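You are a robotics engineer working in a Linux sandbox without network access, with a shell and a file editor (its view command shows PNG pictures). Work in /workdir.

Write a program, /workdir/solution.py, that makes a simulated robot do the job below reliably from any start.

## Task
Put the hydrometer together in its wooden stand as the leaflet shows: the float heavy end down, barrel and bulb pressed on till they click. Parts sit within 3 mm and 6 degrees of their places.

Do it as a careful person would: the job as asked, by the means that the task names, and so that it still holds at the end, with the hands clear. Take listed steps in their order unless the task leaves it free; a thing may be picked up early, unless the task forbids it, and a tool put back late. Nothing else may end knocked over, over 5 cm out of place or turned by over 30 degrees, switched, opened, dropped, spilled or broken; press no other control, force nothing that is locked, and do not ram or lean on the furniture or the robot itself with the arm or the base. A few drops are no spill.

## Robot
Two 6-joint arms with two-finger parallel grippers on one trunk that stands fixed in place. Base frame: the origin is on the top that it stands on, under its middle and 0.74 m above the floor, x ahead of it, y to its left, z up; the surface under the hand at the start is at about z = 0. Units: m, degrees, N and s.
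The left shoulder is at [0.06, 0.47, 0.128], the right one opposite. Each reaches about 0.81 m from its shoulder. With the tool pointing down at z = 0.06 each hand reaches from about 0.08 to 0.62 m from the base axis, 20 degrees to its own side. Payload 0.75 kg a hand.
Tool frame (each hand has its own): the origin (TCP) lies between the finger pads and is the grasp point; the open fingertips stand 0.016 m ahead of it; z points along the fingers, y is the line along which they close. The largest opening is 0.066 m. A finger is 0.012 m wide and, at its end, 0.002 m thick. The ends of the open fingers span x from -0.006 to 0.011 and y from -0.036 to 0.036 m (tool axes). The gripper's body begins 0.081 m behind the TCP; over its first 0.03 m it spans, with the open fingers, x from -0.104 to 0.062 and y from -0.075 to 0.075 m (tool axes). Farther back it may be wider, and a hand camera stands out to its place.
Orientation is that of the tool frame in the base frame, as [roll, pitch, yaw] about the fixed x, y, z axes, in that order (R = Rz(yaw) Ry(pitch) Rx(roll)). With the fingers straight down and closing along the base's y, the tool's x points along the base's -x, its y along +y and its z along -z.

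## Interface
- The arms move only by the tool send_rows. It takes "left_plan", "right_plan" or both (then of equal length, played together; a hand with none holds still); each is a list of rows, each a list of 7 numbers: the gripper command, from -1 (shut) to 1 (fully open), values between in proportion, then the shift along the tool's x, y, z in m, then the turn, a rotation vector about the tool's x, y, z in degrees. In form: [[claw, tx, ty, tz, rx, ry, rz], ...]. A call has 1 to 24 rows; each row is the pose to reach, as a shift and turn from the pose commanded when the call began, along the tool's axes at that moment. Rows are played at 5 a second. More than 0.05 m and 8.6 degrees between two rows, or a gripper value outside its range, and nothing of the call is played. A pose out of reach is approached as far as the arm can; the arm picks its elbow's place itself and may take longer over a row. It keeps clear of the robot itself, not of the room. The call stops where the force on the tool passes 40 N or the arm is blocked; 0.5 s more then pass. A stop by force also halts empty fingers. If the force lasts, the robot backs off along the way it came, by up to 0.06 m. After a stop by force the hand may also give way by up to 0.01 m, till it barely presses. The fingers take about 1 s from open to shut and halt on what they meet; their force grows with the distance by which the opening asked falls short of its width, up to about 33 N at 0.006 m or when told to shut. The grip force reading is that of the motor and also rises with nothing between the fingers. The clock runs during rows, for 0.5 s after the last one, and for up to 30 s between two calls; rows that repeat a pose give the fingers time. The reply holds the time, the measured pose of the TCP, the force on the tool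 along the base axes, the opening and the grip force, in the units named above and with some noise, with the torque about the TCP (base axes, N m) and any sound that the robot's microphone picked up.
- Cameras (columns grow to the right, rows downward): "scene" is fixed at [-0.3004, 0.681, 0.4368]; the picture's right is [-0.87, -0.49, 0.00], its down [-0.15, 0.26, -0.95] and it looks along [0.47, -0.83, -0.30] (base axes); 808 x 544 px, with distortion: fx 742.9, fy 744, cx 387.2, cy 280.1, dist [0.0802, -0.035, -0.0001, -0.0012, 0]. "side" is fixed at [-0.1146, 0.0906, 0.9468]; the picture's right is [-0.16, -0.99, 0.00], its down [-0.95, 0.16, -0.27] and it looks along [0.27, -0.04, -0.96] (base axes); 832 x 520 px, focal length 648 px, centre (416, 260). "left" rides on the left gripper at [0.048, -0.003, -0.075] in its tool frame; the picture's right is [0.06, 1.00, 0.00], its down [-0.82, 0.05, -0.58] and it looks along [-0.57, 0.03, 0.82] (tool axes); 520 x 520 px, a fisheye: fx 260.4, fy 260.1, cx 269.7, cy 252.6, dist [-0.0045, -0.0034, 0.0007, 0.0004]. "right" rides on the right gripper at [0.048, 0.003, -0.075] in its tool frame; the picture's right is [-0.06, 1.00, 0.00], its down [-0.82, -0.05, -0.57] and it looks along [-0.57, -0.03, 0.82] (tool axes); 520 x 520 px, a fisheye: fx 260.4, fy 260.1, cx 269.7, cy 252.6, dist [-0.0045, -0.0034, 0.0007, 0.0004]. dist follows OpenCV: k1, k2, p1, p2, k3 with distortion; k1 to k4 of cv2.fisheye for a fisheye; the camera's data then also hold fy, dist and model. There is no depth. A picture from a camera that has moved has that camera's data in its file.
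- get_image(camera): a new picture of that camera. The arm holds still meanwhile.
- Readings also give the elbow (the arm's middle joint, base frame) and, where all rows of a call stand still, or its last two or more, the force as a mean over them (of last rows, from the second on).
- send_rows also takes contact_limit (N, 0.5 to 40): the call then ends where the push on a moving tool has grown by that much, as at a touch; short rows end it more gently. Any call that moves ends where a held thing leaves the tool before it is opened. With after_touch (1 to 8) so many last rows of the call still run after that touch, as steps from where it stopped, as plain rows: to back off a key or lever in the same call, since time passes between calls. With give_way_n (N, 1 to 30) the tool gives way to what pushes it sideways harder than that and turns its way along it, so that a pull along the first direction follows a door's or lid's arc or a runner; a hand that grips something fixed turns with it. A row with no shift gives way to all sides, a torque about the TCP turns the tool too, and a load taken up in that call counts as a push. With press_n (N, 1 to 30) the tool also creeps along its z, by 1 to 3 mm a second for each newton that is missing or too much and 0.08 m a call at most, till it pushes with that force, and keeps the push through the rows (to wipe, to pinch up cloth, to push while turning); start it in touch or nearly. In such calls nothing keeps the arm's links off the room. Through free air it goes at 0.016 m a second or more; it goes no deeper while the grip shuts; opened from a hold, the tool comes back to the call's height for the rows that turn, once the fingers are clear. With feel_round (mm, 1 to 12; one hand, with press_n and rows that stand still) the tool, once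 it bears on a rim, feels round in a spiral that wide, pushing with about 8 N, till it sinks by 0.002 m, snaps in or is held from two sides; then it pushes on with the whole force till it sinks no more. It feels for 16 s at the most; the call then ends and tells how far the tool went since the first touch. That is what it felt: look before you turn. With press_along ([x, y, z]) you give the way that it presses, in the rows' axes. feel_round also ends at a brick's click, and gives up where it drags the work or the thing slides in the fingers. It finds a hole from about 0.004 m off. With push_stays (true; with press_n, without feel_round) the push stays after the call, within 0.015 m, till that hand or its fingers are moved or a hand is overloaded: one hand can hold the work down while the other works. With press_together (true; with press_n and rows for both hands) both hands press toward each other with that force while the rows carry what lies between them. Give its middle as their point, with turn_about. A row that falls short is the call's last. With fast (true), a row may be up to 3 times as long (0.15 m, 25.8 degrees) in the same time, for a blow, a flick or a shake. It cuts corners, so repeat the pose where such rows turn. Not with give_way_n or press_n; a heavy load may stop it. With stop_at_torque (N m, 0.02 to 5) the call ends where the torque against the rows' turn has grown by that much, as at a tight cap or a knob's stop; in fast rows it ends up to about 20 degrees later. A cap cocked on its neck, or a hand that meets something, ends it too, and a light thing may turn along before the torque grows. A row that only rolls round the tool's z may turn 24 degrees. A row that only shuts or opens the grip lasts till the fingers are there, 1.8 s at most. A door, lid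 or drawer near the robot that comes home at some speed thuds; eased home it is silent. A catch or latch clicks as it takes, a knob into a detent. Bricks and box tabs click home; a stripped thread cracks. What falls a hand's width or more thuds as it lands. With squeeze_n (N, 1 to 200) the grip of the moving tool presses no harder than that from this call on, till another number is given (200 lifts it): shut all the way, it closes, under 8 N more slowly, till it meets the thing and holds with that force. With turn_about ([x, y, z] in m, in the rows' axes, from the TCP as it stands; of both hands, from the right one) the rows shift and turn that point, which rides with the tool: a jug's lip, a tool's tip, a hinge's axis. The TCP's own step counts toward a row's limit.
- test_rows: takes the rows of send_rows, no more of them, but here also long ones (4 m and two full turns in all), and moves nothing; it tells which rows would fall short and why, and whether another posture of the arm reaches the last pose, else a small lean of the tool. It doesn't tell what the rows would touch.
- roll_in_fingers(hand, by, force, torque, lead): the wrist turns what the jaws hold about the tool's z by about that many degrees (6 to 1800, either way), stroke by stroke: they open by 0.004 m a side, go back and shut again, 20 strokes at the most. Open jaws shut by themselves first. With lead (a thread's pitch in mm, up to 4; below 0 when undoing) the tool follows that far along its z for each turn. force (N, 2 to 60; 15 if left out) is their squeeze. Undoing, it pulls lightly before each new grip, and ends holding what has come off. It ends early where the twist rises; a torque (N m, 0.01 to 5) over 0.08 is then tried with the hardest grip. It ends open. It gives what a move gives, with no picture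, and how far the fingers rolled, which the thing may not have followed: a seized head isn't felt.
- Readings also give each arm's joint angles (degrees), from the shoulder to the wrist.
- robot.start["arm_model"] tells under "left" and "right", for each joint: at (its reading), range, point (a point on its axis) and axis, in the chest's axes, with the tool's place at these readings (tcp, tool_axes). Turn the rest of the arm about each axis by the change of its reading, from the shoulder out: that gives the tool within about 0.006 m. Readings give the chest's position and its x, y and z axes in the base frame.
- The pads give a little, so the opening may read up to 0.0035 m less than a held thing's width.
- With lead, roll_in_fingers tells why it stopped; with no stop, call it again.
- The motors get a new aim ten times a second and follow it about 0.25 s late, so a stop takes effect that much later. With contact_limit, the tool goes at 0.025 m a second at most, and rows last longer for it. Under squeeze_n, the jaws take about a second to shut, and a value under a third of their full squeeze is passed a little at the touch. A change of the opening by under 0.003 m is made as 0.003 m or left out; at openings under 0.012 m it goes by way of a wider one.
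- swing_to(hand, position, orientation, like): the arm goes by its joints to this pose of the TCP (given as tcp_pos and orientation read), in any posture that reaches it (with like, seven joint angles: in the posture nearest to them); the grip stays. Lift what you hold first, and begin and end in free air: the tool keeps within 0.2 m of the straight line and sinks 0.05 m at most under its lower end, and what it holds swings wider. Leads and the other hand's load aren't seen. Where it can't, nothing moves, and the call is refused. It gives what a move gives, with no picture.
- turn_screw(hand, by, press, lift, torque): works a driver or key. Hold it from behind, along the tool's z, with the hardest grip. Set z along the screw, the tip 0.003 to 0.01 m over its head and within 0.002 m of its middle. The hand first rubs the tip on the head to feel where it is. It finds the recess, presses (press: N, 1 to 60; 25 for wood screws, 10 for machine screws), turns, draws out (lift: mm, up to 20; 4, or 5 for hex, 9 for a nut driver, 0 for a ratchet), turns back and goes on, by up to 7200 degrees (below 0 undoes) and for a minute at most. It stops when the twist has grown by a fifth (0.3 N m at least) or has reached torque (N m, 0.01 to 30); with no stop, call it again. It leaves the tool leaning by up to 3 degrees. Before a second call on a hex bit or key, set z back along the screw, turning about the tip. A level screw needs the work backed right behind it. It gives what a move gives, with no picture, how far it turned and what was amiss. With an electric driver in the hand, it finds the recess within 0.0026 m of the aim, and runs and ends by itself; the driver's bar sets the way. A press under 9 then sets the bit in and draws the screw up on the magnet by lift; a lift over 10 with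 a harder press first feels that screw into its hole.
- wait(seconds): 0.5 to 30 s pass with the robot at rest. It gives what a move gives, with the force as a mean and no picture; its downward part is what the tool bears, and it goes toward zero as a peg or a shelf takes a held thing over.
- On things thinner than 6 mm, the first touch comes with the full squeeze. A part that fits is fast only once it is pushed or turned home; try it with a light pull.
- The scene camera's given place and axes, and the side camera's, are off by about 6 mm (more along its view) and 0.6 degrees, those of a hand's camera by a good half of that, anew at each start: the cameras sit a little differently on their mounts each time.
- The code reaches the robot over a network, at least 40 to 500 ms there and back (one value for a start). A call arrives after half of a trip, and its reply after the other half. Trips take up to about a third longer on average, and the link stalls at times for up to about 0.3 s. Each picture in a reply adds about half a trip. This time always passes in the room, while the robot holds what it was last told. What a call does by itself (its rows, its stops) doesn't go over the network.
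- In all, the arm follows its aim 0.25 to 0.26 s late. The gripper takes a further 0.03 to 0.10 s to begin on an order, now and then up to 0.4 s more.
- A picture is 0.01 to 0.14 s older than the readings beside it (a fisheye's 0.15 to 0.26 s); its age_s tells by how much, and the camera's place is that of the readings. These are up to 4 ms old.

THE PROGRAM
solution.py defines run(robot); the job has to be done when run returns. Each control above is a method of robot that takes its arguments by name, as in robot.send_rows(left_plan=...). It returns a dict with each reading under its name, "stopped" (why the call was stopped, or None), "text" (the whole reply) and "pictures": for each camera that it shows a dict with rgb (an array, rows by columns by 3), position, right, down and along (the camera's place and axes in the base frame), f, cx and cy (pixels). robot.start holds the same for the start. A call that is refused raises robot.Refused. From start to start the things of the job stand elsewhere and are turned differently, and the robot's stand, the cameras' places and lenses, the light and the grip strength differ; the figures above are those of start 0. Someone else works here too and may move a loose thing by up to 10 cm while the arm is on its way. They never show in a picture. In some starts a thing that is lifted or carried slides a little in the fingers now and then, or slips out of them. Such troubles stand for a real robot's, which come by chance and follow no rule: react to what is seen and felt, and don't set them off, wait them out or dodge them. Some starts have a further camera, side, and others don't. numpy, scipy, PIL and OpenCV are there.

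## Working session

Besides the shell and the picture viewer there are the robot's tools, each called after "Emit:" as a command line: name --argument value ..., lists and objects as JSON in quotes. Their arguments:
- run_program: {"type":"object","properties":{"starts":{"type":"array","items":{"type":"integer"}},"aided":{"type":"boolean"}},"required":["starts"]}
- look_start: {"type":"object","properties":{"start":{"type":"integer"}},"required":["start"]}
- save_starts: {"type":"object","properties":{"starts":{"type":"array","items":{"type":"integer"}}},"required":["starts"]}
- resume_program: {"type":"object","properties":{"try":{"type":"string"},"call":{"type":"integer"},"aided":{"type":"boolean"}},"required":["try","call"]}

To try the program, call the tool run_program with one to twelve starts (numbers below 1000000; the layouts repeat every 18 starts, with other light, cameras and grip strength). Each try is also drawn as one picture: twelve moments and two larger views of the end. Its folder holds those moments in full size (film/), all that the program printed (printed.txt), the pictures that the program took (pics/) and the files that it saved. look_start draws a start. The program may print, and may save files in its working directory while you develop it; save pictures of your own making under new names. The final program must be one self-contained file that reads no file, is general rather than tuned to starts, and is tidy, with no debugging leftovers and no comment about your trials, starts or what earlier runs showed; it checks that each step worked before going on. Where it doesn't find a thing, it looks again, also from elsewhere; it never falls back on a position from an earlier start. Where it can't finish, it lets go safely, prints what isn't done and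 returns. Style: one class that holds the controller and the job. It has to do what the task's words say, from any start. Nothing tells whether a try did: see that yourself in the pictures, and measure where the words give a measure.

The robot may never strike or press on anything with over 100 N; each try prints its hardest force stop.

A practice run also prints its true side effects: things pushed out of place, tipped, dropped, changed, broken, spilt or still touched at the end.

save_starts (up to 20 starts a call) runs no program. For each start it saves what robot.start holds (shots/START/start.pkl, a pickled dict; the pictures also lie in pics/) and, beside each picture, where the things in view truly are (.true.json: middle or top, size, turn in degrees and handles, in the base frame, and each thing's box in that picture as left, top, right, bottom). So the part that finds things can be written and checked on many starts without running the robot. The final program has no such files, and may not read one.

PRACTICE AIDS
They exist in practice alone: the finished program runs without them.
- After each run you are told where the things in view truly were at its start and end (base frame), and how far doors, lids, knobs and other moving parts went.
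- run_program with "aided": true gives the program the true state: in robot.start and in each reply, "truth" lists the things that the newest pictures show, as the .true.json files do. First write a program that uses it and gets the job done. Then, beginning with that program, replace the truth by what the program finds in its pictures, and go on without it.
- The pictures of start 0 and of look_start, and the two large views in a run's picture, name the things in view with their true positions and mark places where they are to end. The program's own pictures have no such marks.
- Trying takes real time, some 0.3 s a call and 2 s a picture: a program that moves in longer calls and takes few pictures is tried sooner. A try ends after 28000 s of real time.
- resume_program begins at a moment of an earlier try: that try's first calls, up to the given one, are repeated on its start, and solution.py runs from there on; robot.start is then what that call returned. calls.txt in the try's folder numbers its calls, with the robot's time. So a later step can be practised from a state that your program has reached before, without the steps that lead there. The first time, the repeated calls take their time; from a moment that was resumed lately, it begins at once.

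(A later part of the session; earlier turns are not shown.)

```bash
cd /workdir; cat src/a_geometry.py src/b_shapes.py
```

```text
"""Assembles the hydrometer in its stand: nozzle, barrel, collar, float, bulb.

The hand cameras are the only source of places. Outlines of simple models are fitted to each picture, and one
Kalman filter holds the poses of all things together with the errors of the arms and of the camera mounts.
Lengths are in metres and angles in radians, except in the shape tables, which are in millimetres.
"""
import itertools
from functools import partial
from types import SimpleNamespace as Record

import cv2
import numpy as np
from scipy.spatial.transform import Rotation

MM, DEG = 1e-3, np.pi / 180
X, Y, Z = 0, 1, 2


# ---------------------------------------------------------------- rigid frames (all take stacks of frames)

def frame(rotation, place=(0, 0, 0)):
    rotation, place = np.asarray(rotation), np.asarray(place)
    result = np.zeros(np.broadcast_shapes(rotation.shape[:-2], place.shape[:-1]) + (4, 4))
    result[..., :3, :3], result[..., :3, 3], result[..., 3, 3] = rotation, place, 1
    return result


def shift(x, y, z):
    return frame(np.eye(3), np.stack(np.broadcast_arrays(x, y, z), -1))


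def turn(axis, angle):
    result = np.tile(np.eye(4), np.shape(angle) + (1, 1))
    i, j = (axis + 1) % 3, (axis + 2) % 3
    result[..., i, i] = result[..., j, j] = np.cos(angle)
    result[..., j, i], result[..., i, j] = np.sin(angle), -np.sin(angle)
    return result


def twist(step):
    """The frame reached by a shift and a rotation vector."""
    step = np.array(step, float)
    rotation = Rotation.from_rotvec(step[..., 3:].reshape(-1, 3)).as_matrix()
    return frame(rotation.reshape(step.shape[:-1] + (3, 3)), step[..., :3])


def untwist(pose):
    rotation = Rotation.from_matrix(pose[..., :3, :3].reshape(-1, 3, 3)).as_rotvec()
    return np.concatenate([pose[..., :3, 3], rotation.reshape(pose.shape[:-2] + (3,))], -1)


def inverse(pose):
    back = pose[..., :3, :3].swapaxes(-1, -2)
    return frame(back, -(back @ pose[..., :3, 3:])[..., 0])


def apply(pose, points):
    return points @ pose[..., :3, :3].swapaxes(-1, -2) + pose[..., None, :3, 3]


def length(vectors):
    return np.sqrt((vectors * vectors).sum(-1))


def unit(vectors):
    return vectors / (length(vectors)[..., None] + 1e-12)


def swung(pose, direction):
    """A frame's axes after the least turn that lays its z axis along a direction."""
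    return Rotation.align_vectors([direction], [pose[:3, Z]])[0].as_matrix() @ pose[:3, :3]


def spread(*sizes):
    """Six sizes of a small motion, from three in millimetres and three in degrees."""
    return np.array(sizes) * [MM, MM, MM, DEG, DEG, DEG]


def combinations(*ranges):
    """Every combination of values from some ranges, as one array for each range."""
    return np.array(list(itertools.product(*ranges))).T


def pointing(azimuth, lean):
    """Tool axes with the fingers leaning from straight down toward an azimuth, the camera on the low side."""
    return turn(Z, azimuth) @ turn(Y, np.pi - lean)


# ---------------------------------------------------------------- the arms

SIDE = {'left': 1, 'right': -1}
UPPER_ARM, ELBOW_OFFSET, FOREARM, HAND = .3, .05955, .3, .1998
OPENING, PAD_GIVE = .066, .06 * MM
STIFFNESS = np.array([130, 220, 260, 55, 150, 30])
FRICTION = np.array([.15, .6, .4, .25, .25, .15]) * DEG
OFFSET, PLAY, BASE, LINKS, MOUNT = slice(0, 6), slice(6, 12), slice(12, 18), slice(18, 21), slice(21, 27)
ARM_DOUBT = np.r_[np.array([1, 1, 1, 2, 2.5, 3.5]) * DEG, np.array([.08, .08, .1, .15, .15, .15]) * DEG,
                  spread(5, 4, 4, .4, .4, 0), np.ones(3) * MM, spread(3.5, 3.5, 3.5, .25, .25, .25)]
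NO_ERROR = np.zeros(len(ARM_DOUBT))


def joint_frames(hand, angles, error=NO_ERROR):
    """Frames of the waist, shoulder, elbow, forearm roll, wrist pitch and tool."""
    q = np.moveaxis(angles + error[..., OFFSET] + error[..., PLAY], -1, 0)
    upper, fore, last = np.moveaxis(error[..., LINKS], -1, 0)
    waist = shift(.06, .47 * SIDE[hand], .128) @ twist(error[..., BASE]) @ turn(Z, q[0])
    shoulder = waist @ turn(Y, q[1])
    elbow = shoulder @ shift(ELBOW_OFFSET, 0, UPPER_ARM + upper) @ turn(Y, q[2])
    roll = elbow @ shift(0, 0, FOREARM + fore) @ turn(Z, q[3])
    pitch = roll @ turn(Y, q[4])
    return waist, shoulder, elbow, roll, pitch, pitch @ turn(Z, q[5]) @ shift(0, 0, HAND + last)


def tool_frame(hand, angles, error=NO_ERROR):
    return joint_frames(hand, angles, error)[-1]


def jacobian(hand, angles):
    """Motion of the tool, in base axes, for a turn of each joint."""
    frames = joint_frames(hand, angles)
    axes = np.array([pose[:3, axis] for pose, axis in zip(frames, (Z, Y, Y, Z, Y, Z))])
    levers = frames[-1][:3, 3] - np.array([pose[:3, 3] for pose in frames])
    return np.c_[np.cross(axes, levers), axes].T


def ideal_angles(hand, tool):
    wrist = tool[..., :3, 3] - HAND * tool[..., :3, Z] - [.06, .47 * SIDE[hand], .128]
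    upper, crook = np.hypot(UPPER_ARM, ELBOW_OFFSET), np.arctan2(ELBOW_OFFSET, UPPER_ARM)
    bend = np.arccos(np.clip((length(wrist) ** 2 - upper ** 2 - FOREARM ** 2) / (2 * upper * FOREARM), -1, 1))
    waist = np.arctan2(wrist[..., Y], wrist[..., X])
    shoulder = (np.arctan2(length(wrist[..., :2]), wrist[..., Z]) - crook
                - np.arctan2(FOREARM * np.sin(bend), upper + FOREARM * np.cos(bend)))
    rest = turn(Y, -shoulder - bend - crook) @ turn(Z, -waist) @ tool
    return np.stack([waist, shoulder, bend + crook, np.arctan2(rest[..., 1, 2], rest[..., 0, 2]),
                     np.arccos(np.clip(rest[..., 2, 2], -1, 1)), np.arctan2(rest[..., 2, 1], -rest[..., 2, 0])], -1)


def joint_room(hand, angles):
    """How far the joint nearest to the end of its useful range is from it."""
    q = angles * [-SIDE[hand], 1, 1, 1, 1, 1]
    low, high = np.array([[-25, -60, 22, -150, 15, -170], [75.5, 68, 165, 150, 123, 170]]) * DEG
    return np.minimum(q - low, high - q).min(-1)


def along(start, end, count):
    return np.linspace(start, end, count) * MM


def finger_balls(opening):
    """Balls (x, y, z, radius) on the skin of both fingers, in tool axes."""
    cuts = np.array([[-1.5, 8.5, 2, 16.5], [-4.5, 10, 5.5, 8], [-7.5, 11.5, 9, 0], [-12, 14, 14, -12],
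                     [-16, 17, 20, -25], [-22, 30, 30, -40], [-28, 38, 42, -55], [-32, 40, 44, -70]]) * MM
    return np.array([(x, side * (opening / 2 + y), z, 1.5 * MM) for low, high, thick, z in cuts
                     for x in (low, (low + high) / 2, high) for y in (0, thick) for side in (-1, 1)])


HAND_BALLS = np.concatenate([
    along((-22, -63, -94, 20), (-22, 63, -94, 20), 7), along((15, -63, -94, 20), (15, 63, -94, 20), 7),
    along((50, 0, -80, 22), (45, 0, -105, 22), 2), along((0, 0, -130, 48), (0, 0, -215, 48), 4),
    along((-55, 0, -140, 35), (-100, 0, -125, 40), 3)])
FOREARM_BALLS = np.r_[along((0, 0, 40, 45), (0, 0, 290, 38), 7), along((0, -35, -10, 45), (0, 35, -10, 45), 2)]
UPPER_ARM_BALLS = along((0, 0, 150, 35), (0, 0, 300, 40), 3)
FINGER_OUTLINE = np.array([[16.62, 19.6, -25], [7.91, 2.12, 17.27], [8.33, .17, 16.36], [-1.46, .01, 16.05],
                           [-21.12, 5.41, -39]]) * MM


# ---------------------------------------------------------------- shapes of the things

OTHER, TABLE, WOOD, WHITE, DARK, RED, YELLOW, BLUE, GLASS, GREEN, OCHRE, PLAIN = range(12)
AROUND = np.arange(36) * 10 * DEG


def circle(radius, x=0):
    return np.c_[np.cos(AROUND) * radius + x, np.sin(AROUND) * radius]


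def polygon(corners, x=0):
    corners = np.array(corners, float)
    steps = np.arange(0, 1, len(corners) / len(AROUND))[:len(AROUND) // len(corners), None]
    return np.concatenate([a + (b - a) * steps for a, b in zip(corners, np.roll(corners, -1, 0))]) + [x, 0]


def loft(*rings):
    """A closed surface through rings (outline, height, paint up to the next ring): up the outside, then inward."""
    points, paints = [], []
    for (outline, height, paint), (next_outline, next_height, _) in zip(rings, rings[1:]):
        a, b = np.c_[outline, np.full(len(AROUND), height)], np.c_[next_outline, np.full(len(AROUND), next_height)]
        count = int(length(b - a).min() // 16) + 1
        points += list(np.linspace(a, b, count + 1)[:-1])
        paints += [paint] * count
    return Record(points=np.array(points + [b]) * MM, paints=np.array(paints))


def lathe(*profile, x=0):
    return loft(*[(circle(radius, x), height, paint) for radius, height, paint in profile])


def block(width, depth, low, high, paint, x=0, hole=0):
    """Only the top has a dependable colour; the sides may be lit or in shade."""
    edge = polygon(np.array([(1, -1), (1, 1), (-1, 1), (-1, -1)]) * (width / 2, depth / 2), x)
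    rings = [(edge, low, PLAIN), (edge, high, paint), (np.roll(circle(hole, x), 4, 0), high, PLAIN)]
    return loft(*rings, *[(circle(0, x), high - .01, PLAIN)] * bool(hole))


def box(width, depth, low, high, x=0, y=0):
    return Record(pose=shift(x * MM, y * MM, (low + high) / 2 * MM), round=False,
                  half=np.array([width, depth, high - low]) / 2 * MM)


def drum(radius, low, high, x=0, y=0):
    return Record(pose=shift(x * MM, y * MM, (low + high) / 2 * MM), round=True,
                  half=np.array([radius, (high - low) / 2]) * MM)


def placed(pose, solids):
    return [Record(pose=pose @ solid.pose, round=solid.round, half=solid.half) for solid in solids]


def distance(solids, points):
    """Signed distance of points from the nearest of the solids."""
    nearest = np.full(points.shape[:-1], np.inf, np.float32)
    for solid in solids:
        back = inverse(solid.pose).astype(np.float32)
        x, y, z = np.abs(back[:3, :3] @ points.reshape(-1, 3).T.astype(np.float32) + back[:3, 3:])
        beyond = np.array([np.hypot(x, y), z] if solid.round else [x, y, z]) - solid.half[:, None].astype(np.float32)
        away = np.sqrt((np.maximum(beyond, 0) ** 2).sum(0)) + np.minimum(beyond.max(0), 0)
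        nearest = np.minimum(nearest, away.reshape(nearest.shape))
    return nearest


def squashed(shape, direction, factor):
    """A soft thing as it looks between the fingers."""
    meshes = [Record(points=mesh.points + (factor - 1) * (mesh.points @ direction)[..., None] * direction,
                     paints=mesh.paints) for mesh in shape.meshes]
    return Record(**{**vars(shape), 'meshes': meshes})


HEXAGON = polygon(circle(23.1)[::6])
LINES = [ring for z in (81, 91, 101) for ring in ((13.4, z - .6, BLUE), (13.4, z + .6, GLASS))]
BALL = [(25 * np.cos(a), 45 + 27 * np.sin(a), RED) for a in np.arange(-20, 91, 10) * DEG]
STEM = (7, 50, PLAIN), (2.9, 56.5, GREEN), (2.9, 69.3, PLAIN), (2.9, 82.3, RED), (2.9, 95, PLAIN), (0, 95, PLAIN)
WHOLE_FLOAT = lathe((0, 0, PLAIN), (6.8, 4, DARK), (7, 15, PLAIN), *STEM)
SHEET_SLOPE = 62 * DEG
SHEET = block(420, 300, -2, 0, WHITE)
SHEET_POSE = turn(X, SHEET_SLOPE) @ shift(0, .15, 0)
ON_SHEET = apply(turn(X, SHEET_SLOPE), np.array([(x, y, 0) for x in along(-198, 198, 8) for y in along(12, 150, 3)]))
OFF_SHEET = np.r_[along((-198, -12, 0), (198, -12, 0), 8), along((225, 0, 0), (225, 60, 0), 3),
                  along((-225, 0, 0), (-225, 60, 0), 3)]
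MODELS = {
    'stand': Record(paint=WOOD, meshes=[block(120, 70, 0, 8, WOOD), block(60, 60, 8, 45, WOOD, hole=5.85)],
                    solids=[box(120, 70, 0, 8), box(60, 60, 0, 45)]),
    'short rack': Record(paint=WHITE, meshes=[block(170, 80, 0, 8, WHITE)],
                         solids=[box(170, 80, 0, 8), box(40, 40, 0, 46, 45), box(40, 40, 0, 46, -45)]),
    'long rack': Record(paint=WHITE, meshes=[block(240, 80, 0, 8, WHITE)],
                        solids=[box(240, 80, 0, 8), box(40, 40, 0, 41, 85), box(40, 40, 0, 41, -85)]),
    'leaflet': Record(paint=WHITE, solids=placed(SHEET_POSE, [box(460, 320, -40, 10)]) + [box(450, 110, 0, 170, y=150)],
                      meshes=[Record(points=apply(SHEET_POSE, SHEET.points), paints=SHEET.paints)]),
    'nozzle': Record(paint=DARK, solids=[drum(5.5, 0, 35), drum(16, 35, 47), drum(10, 47, 59)], meshes=[lathe(
        (0, 0, DARK), (2.5, 0, DARK), (5.45, 14.5, DARK), (5.45, 35, DARK), (16, 35, DARK), (16, 47, DARK),
        (10, 47, DARK), (10, 56.3, DARK), (8, 59, DARK), (0, 59, DARK))]),
    'barrel': Record(paint=BLUE, solids=[drum(13.5, 0, 135)], meshes=[lathe(
        (0, 0, GLASS), (13.3, 0, GLASS), *LINES, (13.5, 108.7, BLUE), (13.5, 113.5, GLASS), (13.3, 116, GLASS),
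        (11.3, 120.5, GLASS), (11.3, 135, GLASS), (0, 135, GLASS))]),
    'collar': Record(paint=YELLOW, solids=[drum(21, 0, 14)], meshes=[loft(
        (circle(14.2), 0, YELLOW), (HEXAGON, 0, OCHRE), (HEXAGON, 14, YELLOW), (circle(14.2), 14, OCHRE),
        (circle(14.2), 0, OCHRE))]),
    'float': Record(paint=RED, solids=[drum(7, 0, 54), drum(3, 54, 95)],
                    meshes=[lathe((0, 0, PLAIN), (7, 4, PLAIN), *STEM)]),
    'bulb': Record(paint=RED, solids=[drum(15.5, 0, 25), drum(23, 25, 70)], meshes=[lathe(
        (0, 0, RED), (15.4, 0, RED), (15.5, 16, RED), (16.5, 20, RED), (19.5, 25, RED), (22.3, 31, RED), *BALL)]),
}
for number, shape in enumerate(MODELS.values()):
    shape.label = 16 * (number + 1)
FIXTURES = ('stand', 'long rack', 'short rack')
PARTS = ('nozzle', 'barrel', 'collar', 'float', 'bulb')
MAST = ([drum(50, 0, 55), drum(45, 0, 105), box(240, 300, 540, 800, -130)]
        + placed(shift(0, 0, .09) @ turn(Y, -14 * DEG), [drum(26, 0, 560)]))
ARM_FEET = [solid for y in (470, -470) for solid in (drum(106, 0, 82, 60, y), drum(62, 0, 170, 60, y),
                                                     box(130, 100, 0, 70, -75, y))]
ROOM = [box(3000, 3000, -200, 0), box(3000, 200, 0, 2000, y=700), box(3000, 200, 0, 2000, y=-700),
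        box(200, 3000, 0, 2000, x=740), box(200, 3000, 0, 2000, x=-420)]
HEADROOM = box(3000, 3000, 0, 150)
WORKPLACE = np.array([[-.08, -.46], [.46, .46]])


# ---------------------------------------------------------------- how each thing may be found lying about

def rest(tilt=0, height=0, turns=1, period=360, wobble=0, spin=0):
    """An attitude on a level surface, and the headings at which to try it."""
    pose = shift(0, 0, height * MM) @ turn(Y, tilt * DEG) @ turn(Z, spin * DEG)
    return Record(poses=turn(Z, np.arange(turns) * period / turns * DEG) @ pose, wobble=wobble)


def sign(mark, area, *rests):
    """The middle and the area (mm, square mm) of the patch of paint that gives a thing away."""
    return Record(mark=np.array([mark]) * MM, area=area * MM ** 2, rests=rests)


SIGNS = {
    'stand': sign((0, 0, 22), 9000, rest(turns=6, period=180)),
    'short rack': sign((0, 0, 12), 14000, rest(turns=6, period=180)),
    'long rack': sign((0, 0, 10), 19000, rest(turns=6, period=180)),
    'nozzle': sign((0, 0, 40), 900, rest(wobble=1), rest(69, 2.3, 10, wobble=8), rest(95, 20, 10, wobble=10)),
    'barrel': sign((0, 0, 110), 130, rest(wobble=1.5), rest(90, 13.4, 12, wobble=1.5)),
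    'collar': sign((0, 0, 7), 1000, rest(0, 0, 2, 60, 1), rest(17, 6.5, 6, wobble=7),
                   rest(17, 6.5, 6, wobble=7, spin=30), rest(90, 21, 6, 180, 9), rest(90, 21, 6, 180, 9, 30)),
    'float': sign((0, 0, 89), 40, rest(wobble=2), rest(90, 7, 12, wobble=3), rest(70, 6, 12, wobble=12)),
    'bulb': sign((0, 0, 40), 2500, rest(78, 15.5, 10, wobble=3), rest(wobble=1), rest(100, 33, 10, wobble=7),
                 rest(66, 14, 10, wobble=7)),
}


# ---------------------------------------------------------------- how each part is taken and where it goes

PAD = np.array([2.5, 0, 10]) * MM


def site(height, width, depth=11, aside=0, steepest=150):
    """A place on a part for the finger pads: its width, how far ahead of the TCP it lies, and the lean it allows."""
    return Record(place=shift(0, aside * MM, height * MM), pad=shift(PAD[X], 0, depth * MM), width=width * MM,
                  steepest=steepest * DEG)


def step(host, entry, release, seat, lift, leans, squeeze, *sites):
    """Heights on the host at which the part's foot enters, is let go or pressed, and sits, and how it is gripped.

    The leans are the least, the best and the greatest angle between the fingers and the part's downward axis.
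    """
    return Record(host=host, entry=entry * MM, release=release * MM, seat=seat * MM, lift=lift * MM,
                  leans=np.array(leans) * DEG, squeeze=squeeze, sites=sites)


STEPS = {
    'nozzle': step('stand', 45, 13, 10, 30, (0, 25, 100), 8, site(43, 32, 10), site(43, 32, 13)),
    'barrel': step('nozzle', 59, 57, 47, 55, (0, 20, 100), 200, site(129, 22.6)),
    'collar': step('barrel', 135, 62, 0, 30, (0, 30, 100), 3, site(9, 42), site(11, 42)),
    'float': step('barrel', 135, 59, 12, 45, (0, 25, 100), 15, site(88, 6, 10), site(88, 6, 13)),
    'bulb': step('barrel', 135, 130, 120, 35, (25, 45, 125), 200, site(46, 50, 8), site(46, 50, 12)),
}
MAKESHIFT_SITES = {
    'nozzle': (site(56, 24), site(24, 11, 12)),
    'barrel': (site(70, 27), site(20, 27)),
    'collar': (site(12, 8, 12, 17.6, 45), site(12, 8, 12, -17.6, 45)),
    'float': (site(45, 14, 13),),
    'bulb': (site(10, 31),),
}
SNAPPING, ROLLING = ('barrel', 'bulb'), ('collar', 'bulb')
SQUASHED_BELOW = {'nozzle': 1, 'collar': 1, 'bulb': .9}
PLATE_TOP, BLOCK_TOP = 8 * MM, 43 * MM
RACKS = {'barrel': 'short rack', 'float': 'long rack'}
SLIDE, ROLL, WOBBLE = spread(5, .5, 5, 1, 10, 1), spread(3, .5, 3, 8, 10, 8), spread(.4, .4, .3, 1.5, 1.5, 0)
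PECKS = np.array([(0, 0), (0, 0), (1, 0), (-1, 0), (0, 0), (0, .7), (0, -.7), (1.8, 0), (-1.8, 0), (0, 0)]) * MM
HOOK_TILT, HOOK_SLANT = 25 * DEG, 60 * DEG
HOOK_LINE = shift(0, 0, .7 * MM) @ turn(Y, HOOK_SLANT)
HOOK_STARTS = HOOK_LINE @ shift(0, 0, np.array([30, 16]) * MM) @ turn(Y, HOOK_TILT - HOOK_SLANT)
HOOK_ENDS = [shift(x * MM, 0, z * MM) @ turn(Y, tilt * DEG)
             for x, z, tilt in ((-2.5, -2.5, 18), (-2, -4, 11), (-1, -6, 5), (0, -8.5, 0))]
AWKWARD, UPRIGHT, SQUARE = 9, 2 * MM, 2.5 * DEG
FLOAT_DRIFT = np.array([-.6, -.4, 0]) * MM
```

```bash
cd /workdir; cat src/c_vision.py; sed -n 1,300p src/d_class.py
```

```text
# ---------------------------------------------------------------- pictures

TABLE_COLOUR = np.array([103., 120., 106.])
CONTRAST = np.zeros((PLAIN + 1, 3), np.float32)
CONTRAST[[WOOD, WHITE, DARK, RED]] = (1, -.5, -.2), (.5, -.4, .5), (-.2, -.4, -.2), (1, -1, 0)
CONTRAST[[YELLOW, OCHRE, BLUE, GREEN]] = (.6, .1, -.5), (.1, -.1, -.7), (-.7, -.4, .5), (-.6, .2, -.4)
UNSEEN = 255
EDGE_BIAS, THROUGH_GLASS = .5, 2.5


def camera_frame(picture):
    left, _, right = np.linalg.svd(np.array([picture['right'], picture['down'], picture['along']]).T)
    return frame(left @ right, picture['position'])


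def lens_radius(picture, angle):
    square = np.minimum(angle * angle, 2)
    k = picture['dist']
    return angle * (1 + square * (k[0] + square * (k[1] + square * (k[2] + square * k[3]))))


def project(picture, points):
    radius = length(points[..., :2]) + 1e-12
    scale = lens_radius(picture, np.arctan2(radius, points[..., Z])) / radius
    return points[..., :2] * scale[..., None] * (picture['f'], picture['fy']) + (picture['cx'], picture['cy'])


def sight_lines(picture, pixels):
    flat = (pixels - np.array([picture['cx'], picture['cy']])) / (picture['f'], picture['fy'])
    angle = radius = length(flat)[..., None] + 1e-9
    for _ in range(3):
        angle = angle + radius - lens_radius(picture, angle)
    return np.concatenate([flat / radius * np.sin(angle), np.cos(angle)], -1)


def lookup(labels, pixels):
    column, row = np.moveaxis(np.rint(pixels).astype(int), -1, 0)
    height, width = labels.shape
    inside = (column > 1) & (row > 1) & (column < width - 2) & (row < height - 2)
    return np.where(inside, labels[row * inside, column * inside], UNSEEN)


def paints_of(image):
    """The paint that each pixel shows, in an image balanced to the colour of the table."""
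    smooth = cv2.GaussianBlur(image, (0, 0), .9) + 1
    red, blue = np.log(smooth[..., 0] / smooth[..., 1]), np.log(smooth[..., 2] / smooth[..., 1])
    paints = np.full(red.shape, OTHER, np.uint8)
    paints[(red + blue < -.14) & (red < -.04) & (blue > -.3)] = TABLE
    paints[(red + blue >= -.14) & (red > -.09) & (red < .12) & (blue < .1) & (smooth[..., 1] > 85)] = WHITE
    paints[(red > .14) & (blue < -.22)] = WOOD
    paints[(red > .05) & (blue < -.4 - .7 * red)] = YELLOW
    paints[(red > .55) & (blue > -.4)] = RED
    paints[(blue > .15) & (red < -.1)] = BLUE
    paints[(red < -.4) & (blue < -.15)] = GREEN
    paints[smooth.max(-1) < 52] = DARK
    return paints


def facets(mesh, pose):
    """Corners, centres and visibility of a mesh's facets, in camera axes."""
    this = apply(pose, mesh.points)
    following = np.roll(this, -1, 1)
    centres = (this[:-1] + this[1:] + following[:-1] + following[1:]) / 4
    facing = (np.cross(following[:-1] - this[1:], following[1:] - this[:-1]) * centres).sum(-1) < 0
    return this, following, centres, facing


def drawing(picture, shape, pose):
    """Pixel corners, distances and labels of the facets that face the camera."""
    corners, depths, labels = [], [], []
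    for mesh in shape.meshes:
        this, _, centres, facing = facets(mesh, pose)
        facing &= unit(centres)[..., Z] > .3
        a = np.rint(project(picture, this) * 16).astype(np.int32)
        b = np.roll(a, -1, 1)
        corners.append(np.stack([a[:-1], b[:-1], b[1:], a[1:]], 2)[facing])
        beneath = shape.paint in (WOOD, WHITE) and mesh is shape.meshes[0]
        depths.append(length(centres)[facing] + beneath)
        labels.append(shape.label + mesh.paints[np.nonzero(facing)[0]])
    return [np.concatenate(column) for column in (corners, depths, labels)]


def render(hidden, drawings):
    corners, depths, labels = (np.concatenate(column) for column in zip(*drawings))
    canvas = np.zeros(hidden.shape, np.uint8)
    order = np.argsort(-depths)
    for quad, value in zip(corners[order], labels[order].tolist()):
        cv2.fillConvexPoly(canvas, quad, value, cv2.LINE_8, 4)
    canvas[hidden] = UNSEEN
    return canvas


def edge_points(picture, pose, starts, ends, inner, paints):
    """Points spaced along edges given in camera axes, with the outward normal of each in the picture."""
    span = length(project(picture, ends) - project(picture, starts)) / 3
    counts = np.where(span > .02, np.clip(np.ceil(span), 1, 40), 0).astype(int)
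    edge = np.repeat(np.arange(len(counts)), counts)
    share = (np.arange(len(edge)) - np.repeat(np.cumsum(counts) - counts, counts) + .5) / counts[edge]
    points = starts[edge] + (ends - starts)[edge] * share[:, None]
    pixels = project(picture, points)
    normals = unit(project(picture, points + (ends - starts)[edge] * .01) - pixels)[:, ::-1] * (1, -1)
    inward = project(picture, points + (inner[edge] - points) * .01) - pixels
    normals *= -np.sign((inward * normals).sum(1))[:, None]
    return Record(points=apply(inverse(pose), points), pixels=pixels, normals=normals, paints=paints[edge],
                  weights=np.minimum(span[edge] / counts[edge], 1))


def outline(picture, shape, pose):
    """Points on a thing's silhouette and on the borders between its paints."""
    edges = []
    for mesh in shape.meshes:
        this, following, centres, facing = facets(mesh, pose)
        paints = np.broadcast_to(mesh.paints[:, None], facing.shape)
        shown = np.pad(paints * facing, ((1, 1), (0, 0)))
        below, above = ((shown[1:-1] != beside) & (beside != BLUE) for beside in (shown[:-2], shown[2:]))
        for border, starts, ends in ((below, this[:-1], following[:-1]), (above, this[1:], following[1:]),
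                                     (~np.roll(facing, 1, 1), this[:-1], this[1:]),
                                     (~np.roll(facing, -1, 1), following[:-1], following[1:])):
            border = border & facing & (paints != PLAIN)
            edges.append((starts[border], ends[border], centres[border], paints[border]))
    return edge_points(picture, pose, *(np.concatenate(column) for column in zip(*edges)))


def subset(edges, chosen):
    return Record(**{key: value[chosen] for key, value in vars(edges).items()})


def finger_corners(opening):
    return np.array([(FINGER_OUTLINE + (0, opening / 2, 0)) * (1, side, 1) for side in (-1, 1)])


def finger_outline(picture, pose, opening):
    corners = apply(pose, finger_corners(opening))
    inner = np.repeat(corners[:, [0, 2, 4]].mean(1), 4, 0)
    return edge_points(picture, pose, corners[:, :-1].reshape(-1, 3), corners[:, 1:].reshape(-1, 3), inner,
                       np.full(8, DARK))


def finger_mask(picture, pose, opening):
    height, width = picture['rgb'].shape[:2]
    mask = np.zeros((height, width), np.uint8)
    for corners, far in zip(apply(pose, finger_corners(opening)), (-1000, 1000)):
        line = project(picture, np.linspace(corners[:-1], corners[1:], 8, axis=1).reshape(-1, 3))
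        foot = line[-1] + 300 * unit(line[-1] - line[-2])
        shape = np.r_[[(far, line[0, 1] - 8), line[0] - (0, 8)], line[2:], [foot, (far, foot[1])]]
        cv2.fillPoly(mask, [np.rint(shape).astype(np.int32)], 1)
    mask[int(.86 * height):] = 1
    return cv2.dilate(mask, np.ones((5, 5))) > 0


def find_edges(image, pixels, normals, paints, reach):
    """Offset along each normal of the nearest clear step from the given paint to anything else, and its strength."""
    steps = np.arange(-reach - 2.5, reach + 2.6, .5)
    across = normals[:, None, None, ::-1] * (1, -1) * np.array([-1, 0, 1])[:, None]
    spots = (pixels[:, None, None] + normals[:, None, None] * steps[:, None, None] + across).astype(np.float32)
    spots = spots.reshape(len(pixels), -1, 2)
    colours = cv2.remap(image, spots[..., 0], spots[..., 1], cv2.INTER_LINEAR, borderMode=cv2.BORDER_REPLICATE)
    profile = colours.reshape(len(pixels), len(steps), 3, 3).mean(2)
    change = (profile[:, :-4] + profile[:, 1:-3] - profile[:, 3:-1] - profile[:, 4:]) / 2
    slope = (change * CONTRAST[paints][:, None]).sum(-1)
    slope = np.where(np.isin(paints, (YELLOW, OCHRE))[:, None], np.abs(slope), slope)
    slope = np.where(paints[:, None] == GLASS, np.minimum(length(change), 7 + .05 * length(change)), slope)
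    before, at, after, steps = slope[:, :-2], slope[:, 1:-1], slope[:, 2:], steps[3:-3]
    peaks = (at >= before) & (at > after)
    best = np.argmax(peaks * np.minimum(at, 25 + .1 * at) * np.exp(-.5 * (steps / reach) ** 2), 1)
    before, at, after, peaks = (values[np.arange(len(best)), best] for values in (before, at, after, peaks))
    return steps[best] + peaks * .25 * (before - after) / np.minimum(before - 2 * at + after, -1e-6), at * peaks


def pixel_slopes(picture, pose, points):
    """Pixels of a thing's points, and how they move when the thing moves along and about its own axes."""
    pixels = project(picture, apply(pose, points))
    moved = project(picture, apply(pose @ twist(np.eye(6) * 1e-6), points))
    return pixels, np.moveaxis(moved - pixels, 0, -1) * 1e6


# ---------------------------------------------------------------- controller and job

class Trouble(Exception):
    """A step did not go as planned."""


class Missing(Trouble):
    """A thing was not found by a search of the whole workplace."""


class Assembler:
    def __init__(self, robot):
        self.robot = robot
        self.random = np.random.default_rng(0)
        self.slots, size = {}, 0
        for name in (*SIDE, *MODELS):
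            self.slots[name] = slice(size, size + (len(ARM_DOUBT) if name in SIDE else 6))
            size = self.slots[name].stop
        self.doubt = np.diag(np.r_[ARM_DOUBT, ARM_DOUBT, np.zeros(6 * len(MODELS))] ** 2)
        self.things, self.hints, self.done, self.heard, self.setbacks = {}, {}, [], '', 0
        self.arms = {hand: Record(angles=None, error=NO_ERROR.copy(), sag=np.zeros(6), claw=1., wide=OPENING,
                                  table=TABLE_COLOUR) for hand in SIDE}
        self.read(robot.start)
        for hand, arm in self.arms.items():
            arm.aim = arm.angles.copy()
            arm.mount = inverse(tool_frame(hand, arm.angles)) @ camera_frame(robot.start['pictures'][hand])

    # ------------------------------------------------------------ what is known

    def read(self, reply):
        self.heard += reply.get('heard', '')
        for hand, arm in self.arms.items():
            sign = -SIDE[hand]
            angles = np.radians(reply[hand + '_joint angles'])[[0, 1, 3, 4, 5, 6]] * [sign, 1, 1, sign, 1, sign]
            axes = Rotation.from_euler('xyz', reply[hand + '_orientation'], degrees=True).as_matrix()
            self.note_posture(hand, angles, frame(axes, reply[hand + '_tcp_pos']))
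            arm.opening, arm.squeeze = reply[hand + '_width'], reply[hand + '_finger_force']
            arm.force = np.array(reply[hand + '_contact_force'])

    def note_posture(self, hand, angles, tool):
        """Sharpens the coarse joint readings by the tool's pose, and lets the joints' play drift with the motion."""
        arm, nominal = self.arms[hand], tool_frame(hand, angles)
        scale = spread(.1, .1, .1, .04, .04, .04)
        slopes = jacobian(hand, angles) / scale[:, None]
        miss = (untwist(inverse(nominal) @ tool).reshape(2, 3) @ nominal[:3, :3].T).ravel() / scale
        angles = angles + np.linalg.solve(slopes.T @ slopes + np.eye(6) / (.06 * DEG) ** 2, slopes.T @ miss)
        if arm.angles is not None:
            kept = np.exp(-np.abs(angles - arm.angles).max() / (15 * DEG))
            play = np.arange(len(self.doubt))[self.slots[hand]][PLAY]
            arm.error[PLAY] *= kept
            self.doubt[play] *= kept
            self.doubt[:, play] *= kept
            self.doubt[play, play] += (1 - kept ** 2) * ARM_DOUBT[PLAY] ** 2
        arm.angles = angles

    def pose(self, name, step=None):
        """Best guess of a tool's or thing's frame in the base frame, optionally after steps of the filter's state."""
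        own = np.zeros(len(self.doubt))[self.slots[name]] if step is None else step[..., self.slots[name]]
        if name in SIDE:
            return tool_frame(name, self.arms[name].angles, self.arms[name].error + own)
        thing = self.things[name]
        return (self.pose(thing.carrier, step) if thing.carrier else np.eye(4)) @ thing.pose @ twist(own)

    def camera(self, hand, step=None):
        arm = self.arms[hand]
        error = arm.error + (0 if step is None else step[..., self.slots[hand]])
        return self.pose(hand, step) @ arm.mount @ twist(error[..., MOUNT])

    def expected(self, hand, name):
        """Where a camera should see a thing, how that depends on the filter's state, and its covariance."""
        steps = np.r_[[np.zeros(len(self.doubt))], np.eye(len(self.doubt)) * 1e-6]
        poses = inverse(self.camera(hand, steps)) @ self.pose(name, steps)
        slopes = untwist(inverse(poses[0]) @ poses[1:]).T * 1e6
        return Record(pose=poses[0], slopes=slopes, doubt=slopes @ self.doubt @ slopes.T)

    def assume(self, name, pose, doubt, carrier=None):
        """Starts afresh with a thing at a pose, give or take some motion, both in its carrier's axes."""
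        self.things[name] = Record(pose=pose, carrier=carrier, shape=MODELS[name])
        self.doubt[self.slots[name]] = self.doubt[:, self.slots[name]] = 0
        self.loosen(name, doubt)

    def loosen(self, name, doubt):
        """Allows for motion of a thing: about the finger pads if it is held, else about its own foot."""
        thing = self.things[name]
        root = np.kron(np.eye(2), thing.pose[:3, :3].T)
        if thing.carrier in SIDE:
            root[:3, 3:] = root[:3, :3] @ np.cross(np.eye(3), thing.pose[:3, 3] - PAD).T
        root *= doubt
        root[5] *= name in (*FIXTURES, 'collar')
        self.doubt[self.slots[name], self.slots[name]] += root @ root.T

    def disturbed(self, name):
        """Allows for a thing's having shifted in the fingers, or tilted on its host."""
        self.loosen(name, WOBBLE if self.things[name].carrier in MODELS else ROLL if name in ROLLING else SLIDE)

    def absorb(self, guess, fit):
        floor = np.eye(6) + fit.sureness @ np.diag(spread(.15, .15, .15, .1, .1, .1) ** 2)
        sureness, pull = np.linalg.solve(floor, fit.sureness), np.linalg.solve(floor, fit.pull)
        gain = self.doubt @ guess.slopes.T @ np.linalg.inv(np.eye(6) + sureness @ guess.doubt)
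        step = gain @ pull
        self.doubt -= gain @ sureness @ guess.slopes @ self.doubt
        self.doubt = (self.doubt + self.doubt.T) / 2
        for hand, arm in self.arms.items():
            arm.error += step[self.slots[hand]]
        for name, thing in self.things.items():
            thing.pose = thing.pose @ twist(step[self.slots[name]])

    def held(self, hand):
        return next((name for name, thing in self.things.items() if thing.carrier == hand), None)

    # ------------------------------------------------------------ seeing

    def take_view(self, hand):
        arm = self.arms[hand]
        picture = self.robot.get_image(camera=hand)['pictures'][hand]
        rgb = picture['rgb'].astype(np.float32)
        rays = sight_lines(picture, np.dstack(np.meshgrid(*map(np.arange, rgb.shape[1::-1])))[::4, ::4])
        colours = cv2.blur(rgb, (5, 5))[::4, ::4][self.over_workplace(hand, rays, 0) & (rays[..., Z] > .6)]
        colours = colours[colours.min(1) > 30]
        greenness = colours[:, 1] ** 2 / (colours[:, 0] * colours[:, 2])
        if len(colours) > 200:
            arm.table = np.median(colours[greenness > .9 * np.percentile(greenness, 90)], 0)
        image = (rgb * (TABLE_COLOUR / arm.table)).astype(np.float32)
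        view = Record(hand=hand, picture=picture, rays=rays, image=image)
        if not self.held(hand) and arm.opening > .03:
            self.fit_fingers(view)
        rim = cv2.resize(rays[..., Z], rgb.shape[1::-1]) < np.cos(60 * DEG)
        view.hidden = rim | finger_mask(picture, self.expected(hand, hand).pose, arm.opening)
        view.paints = np.where(view.hidden, np.uint8(UNSEEN), paints_of(view.image))
        return view

    @staticmethod
    def hit(camera, rays, height):
        """Where sight lines meet a level plane."""
        rays = rays @ camera[:3, :3].T
        return camera[:3, 3] + rays * ((height - camera[Z, 3]) / np.minimum(rays[..., Z], -1e-3))[..., None]

    def over_workplace(self, hand, rays, height):
        spots = self.hit(self.camera(hand), rays, height)[..., :2]
        return ((spots > WORKPLACE[0]) & (spots < WORKPLACE[1])).all(-1)

    def fit_fingers(self, view):
        guess, opening = self.expected(view.hand, view.hand), self.arms[view.hand].opening
        reaches = (24, 16, 10, 5, 3, 2) if guess.doubt[X, X] > (1.5 * MM) ** 2 else (3, 2)
        fit = self.fit(view, guess, guess.pose, lambda pose: finger_outline(view.picture, pose, opening), reaches)
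        if fit.support > .6:
            self.absorb(guess, fit)

    def others(self, view, name):
        """Drawings of all that may hide a thing."""
        back, clear = inverse(self.camera(view.hand)), (name, 'barrel') if name == 'float' else (name,)
        return [drawing(view.picture, thing.shape, back @ self.pose(other))
                for other, thing in self.things.items() if other not in clear]

    def visible_edges(self, view, name, pose, others):
        shape = self.things[name].shape
        edges = outline(view.picture, shape, pose)
        labels = render(view.hidden, others + [drawing(view.picture, shape, pose)])
        inside, outside = (lookup(labels, edges.pixels + edges.normals * gap) for gap in (-1.4, 2))
        edges.shown = (inside == shape.label + edges.paints) & (outside != UNSEEN) & (outside % 16 != edges.paints)
        edges.deep = lookup(labels, edges.pixels - edges.normals * 5.5) == inside
        edges.covered = (inside > 0) & (inside // 16 != shape.label // 16) | (outside == UNSEEN)
        edges.bare = lookup(labels, edges.pixels + edges.normals * 6) == 0
        return edges

    @staticmethod
    def fit(view, guess, pose, edges_at, reaches=(4, 3, 2, 1.5)):
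        """Pulls an outline onto the picture's edges, held back by the guess."""
        result = Record(pose=pose, support=0, amount=0, strain=0)
        for index, reach in enumerate(reaches):
            if index % 2 == 0:
                edges = edges_at(result.pose)
            if edges.weights.sum() < 4:
                return Record(pose=pose, support=0, amount=0, strain=0)
            pixels, slopes = pixel_slopes(view.picture, result.pose, edges.points)
            offsets, strengths = find_edges(view.image, pixels, edges.normals, edges.paints, reach)
            rows = np.einsum('nk,nkj->nj', edges.normals, slopes)
            step = untwist(inverse(guess.pose) @ result.pose)
            targets = offsets + rows @ step
            for width in (1, .5, .35):
                misses = targets - rows @ step
                weights = edges.weights * np.clip((strengths - 3) / 10, 0, 1) / (1 + (misses / width / reach) ** 2) ** 2
                levers = weights[:, None] * (rows - weights @ rows / (weights.sum() + 1 / EDGE_BIAS ** 2))
                result.sureness, result.pull = levers.T @ rows, levers.T @ targets
                force = np.linalg.solve(np.eye(6) + result.sureness @ guess.doubt, result.pull)
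                step = guess.doubt @ force
            telling = edges.weights * np.where(edges.paints == GLASS, .15, 1)
            result.pose, result.strain, result.amount = guess.pose @ twist(step), step @ force, telling.sum()
            result.support = telling @ ((strengths > 5) / (1 + np.abs(targets - rows @ step) ** 3)) / result.amount
        return result

    def search(self, view, guess, edges, count=400):
        """The pose, among those that the guess allows, whose outline best parts the right paints from the rest."""
        edges = subset(edges, edges.shown & (edges.paints != GLASS))
        if edges.weights.sum() < 4:
            return guess.pose, 0
        edges = subset(edges, self.random.choice(len(edges.weights), 60, p=edges.weights / edges.weights.sum()))
        gaps = np.where(edges.deep & (np.arange(60) % 2 == 0), 5, 1.8)[:, None] * edges.normals
        distances = length(apply(guess.pose, edges.points))[:, None]
        probes = np.concatenate([sight_lines(view.picture, edges.pixels + sign * gaps) * distances for sign in (-1, 1)])
        probes = apply(inverse(guess.pose), probes)
        paints = np.where(edges.paints == OCHRE, YELLOW, edges.paints)
        sizes, axes = np.linalg.eigh(guess.doubt)
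        best = np.zeros(6)
        for scale in (1.2, .4, .15):
            draws = best + self.random.normal(size=(count, 6)) * scale * (np.arange(count) > 0)[:, None]
            poses = guess.pose @ twist(draws @ (axes * np.sqrt(np.abs(sizes))).T)
            inside, outside = np.split(lookup(view.paints, project(view.picture, apply(poses, probes))), 2, 1)
            seen = (inside != UNSEEN) & (outside != UNSEEN)
            right = (inside == paints).astype(int) - (outside == paints)
            scores = (right * seen).sum(1) / np.maximum(seen.sum(1), 45)
            winner = np.argmax(scores - .004 * (draws ** 2).sum(1))
            best = draws[winner]
        return poses[winner], scores[winner]

    def match(self, view, name, others, guess, reaches=(4, 3, 2, 1.5)):
        """Fits a thing near a guess. None if too little of it should be in sight."""
        edges = self.visible_edges(view, name, guess.pose, others)
        if edges.weights @ edges.shown < max(8, .3 * edges.weights @ edges.covered):
            return None

        def edges_at(pose):
            found = self.visible_edges(view, name, pose, others)
            return subset(found, found.shown)

        slopes = pixel_slopes(view.picture, guess.pose, edges.points[edges.shown])[1]
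        sway = np.sqrt(np.einsum('nki,ij,nkj->n', slopes, guess.doubt, slopes).mean())
        starts = [guess.pose, self.search(view, guess, edges)[0]] if sway > 1.5 else [guess.pose]
        fits = [self.fit(view, guess, start, edges_at, reaches) for start in starts]
        return max(fits, key=lambda fit: fit.support - .003 * fit.strain)

    def held_shape(self, name):
        thing, shape = self.things[name], MODELS[name]
        arm = self.arms[thing.carrier]
        share = (arm.opening + PAD_GIVE * arm.squeeze) / arm.site.width
        if share < SQUASHED_BELOW.get(name, 0):
            return squashed(shape, thing.pose[Y, :3], share)
        return Record(**{**vars(shape), 'meshes': [WHOLE_FLOAT]}) if name == 'float' else shape

    def track(self, view, name):
        """True if the thing is seen where it is expected, False if it is missed there, None if that is hidden."""
        thing, others = self.things[name], self.others(view, name)
        if thing.carrier in SIDE:
            thing.shape = self.held_shape(name)
        elif thing.carrier and name == 'float':
            view = Record(**{**vars(view), 'image': view.image * THROUGH_GLASS})
        for second_try in (False, True):
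            guess = self.expected(view.hand, name)
            fit = self.match(view, name, others, guess)
            if fit is None:
                return None
            if second_try or not thing.carrier or fit.support > .6 and fit.strain < 15:
                break
            self.disturbed(name)
        if fit.support > .5 and fit.strain < 40:
            self.absorb(guess, fit)
            return True
        return False

    def patches(self, view, name):
        """Sight lines to the patches of a thing's paint that have about its size, the likeliest first."""
        sign, camera = SIGNS[name], self.camera(view.hand)
        inside = np.any([self.over_workplace(view.hand, view.rays, height) for height in (0, sign.mark[0, Z])], 0)
        mask = np.uint8(view.paints == MODELS[name].paint) & cv2.resize(np.uint8(inside), view.paints.shape[::-1])
        groups = cv2.connectedComponents(cv2.dilate(mask, np.ones((5, 5))))[1]
        counts, *sums = (np.bincount(groups[rows, columns], weights, 1) for weights in (None, columns, rows))
        rays = sight_lines(view.picture, np.transpose(sums)[counts > 0] / counts[counts > 0, None])
        reaches = length(self.hit(camera, rays, sign.mark[0, Z]) - camera[:3, 3])
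        misfits = np.abs(np.log(counts[counts > 0] * (reaches / view.picture['f']) ** 2 / sign.area))
        likely = (misfits < (2.5 if name in RACKS else 1.3)) & (reaches < (.48 if name in PARTS else .58))
        return rays[likely][np.argsort(misfits[likely])[:6]]

    def suppose(self, view, name, pose, wobble):
        """Enters a thing at a trial pose. The guess is pinned to the sight line through its patch."""
        sign = SIGNS[name]
        self.assume(name, pose, spread(80, 80, 0 if name in FIXTURES else 1.5 + wobble / 5, wobble, wobble, 15))
        guess = self.expected(view.hand, name)
        slopes = pixel_slopes(view.picture, guess.pose, sign.mark)[1][0]
        leeway = view.picture['f'] * (.25 * np.sqrt(sign.area) + 2 * MM) / length(apply(guess.pose, sign.mark)[0])
        shared = guess.doubt @ slopes.T
        guess.doubt = guess.doubt - shared @ np.linalg.solve(slopes @ shared + np.eye(2) * leeway ** 2, shared.T)
        return guess

    def trial_poses(self, view, name):
        """Poses that would explain the patches of a thing's paint: on the table, or on a fixture's plate or block."""
        sign, camera = SIGNS[name], self.camera(view.hand)
        fixtures = [solid for other in FIXTURES if other in self.things and other != name
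                    for solid in placed(self.pose(other), MODELS[other].solids)]
        for ray, rest in itertools.product(self.patches(view, name), sign.rests):
            level = rest.wobble < 5
            for pose in rest.poses:
                mark = apply(pose, sign.mark)[0]
                low, high, top = (shift(*self.hit(camera, ray, floor + mark[Z]) - mark) @ pose
                                  for floor in (0, PLATE_TOP, BLOCK_TOP))
                gap = distance(fixtures, np.r_[low[:2, 3], 0])
                if gap > 0 or not level:
                    yield low, rest.wobble
```

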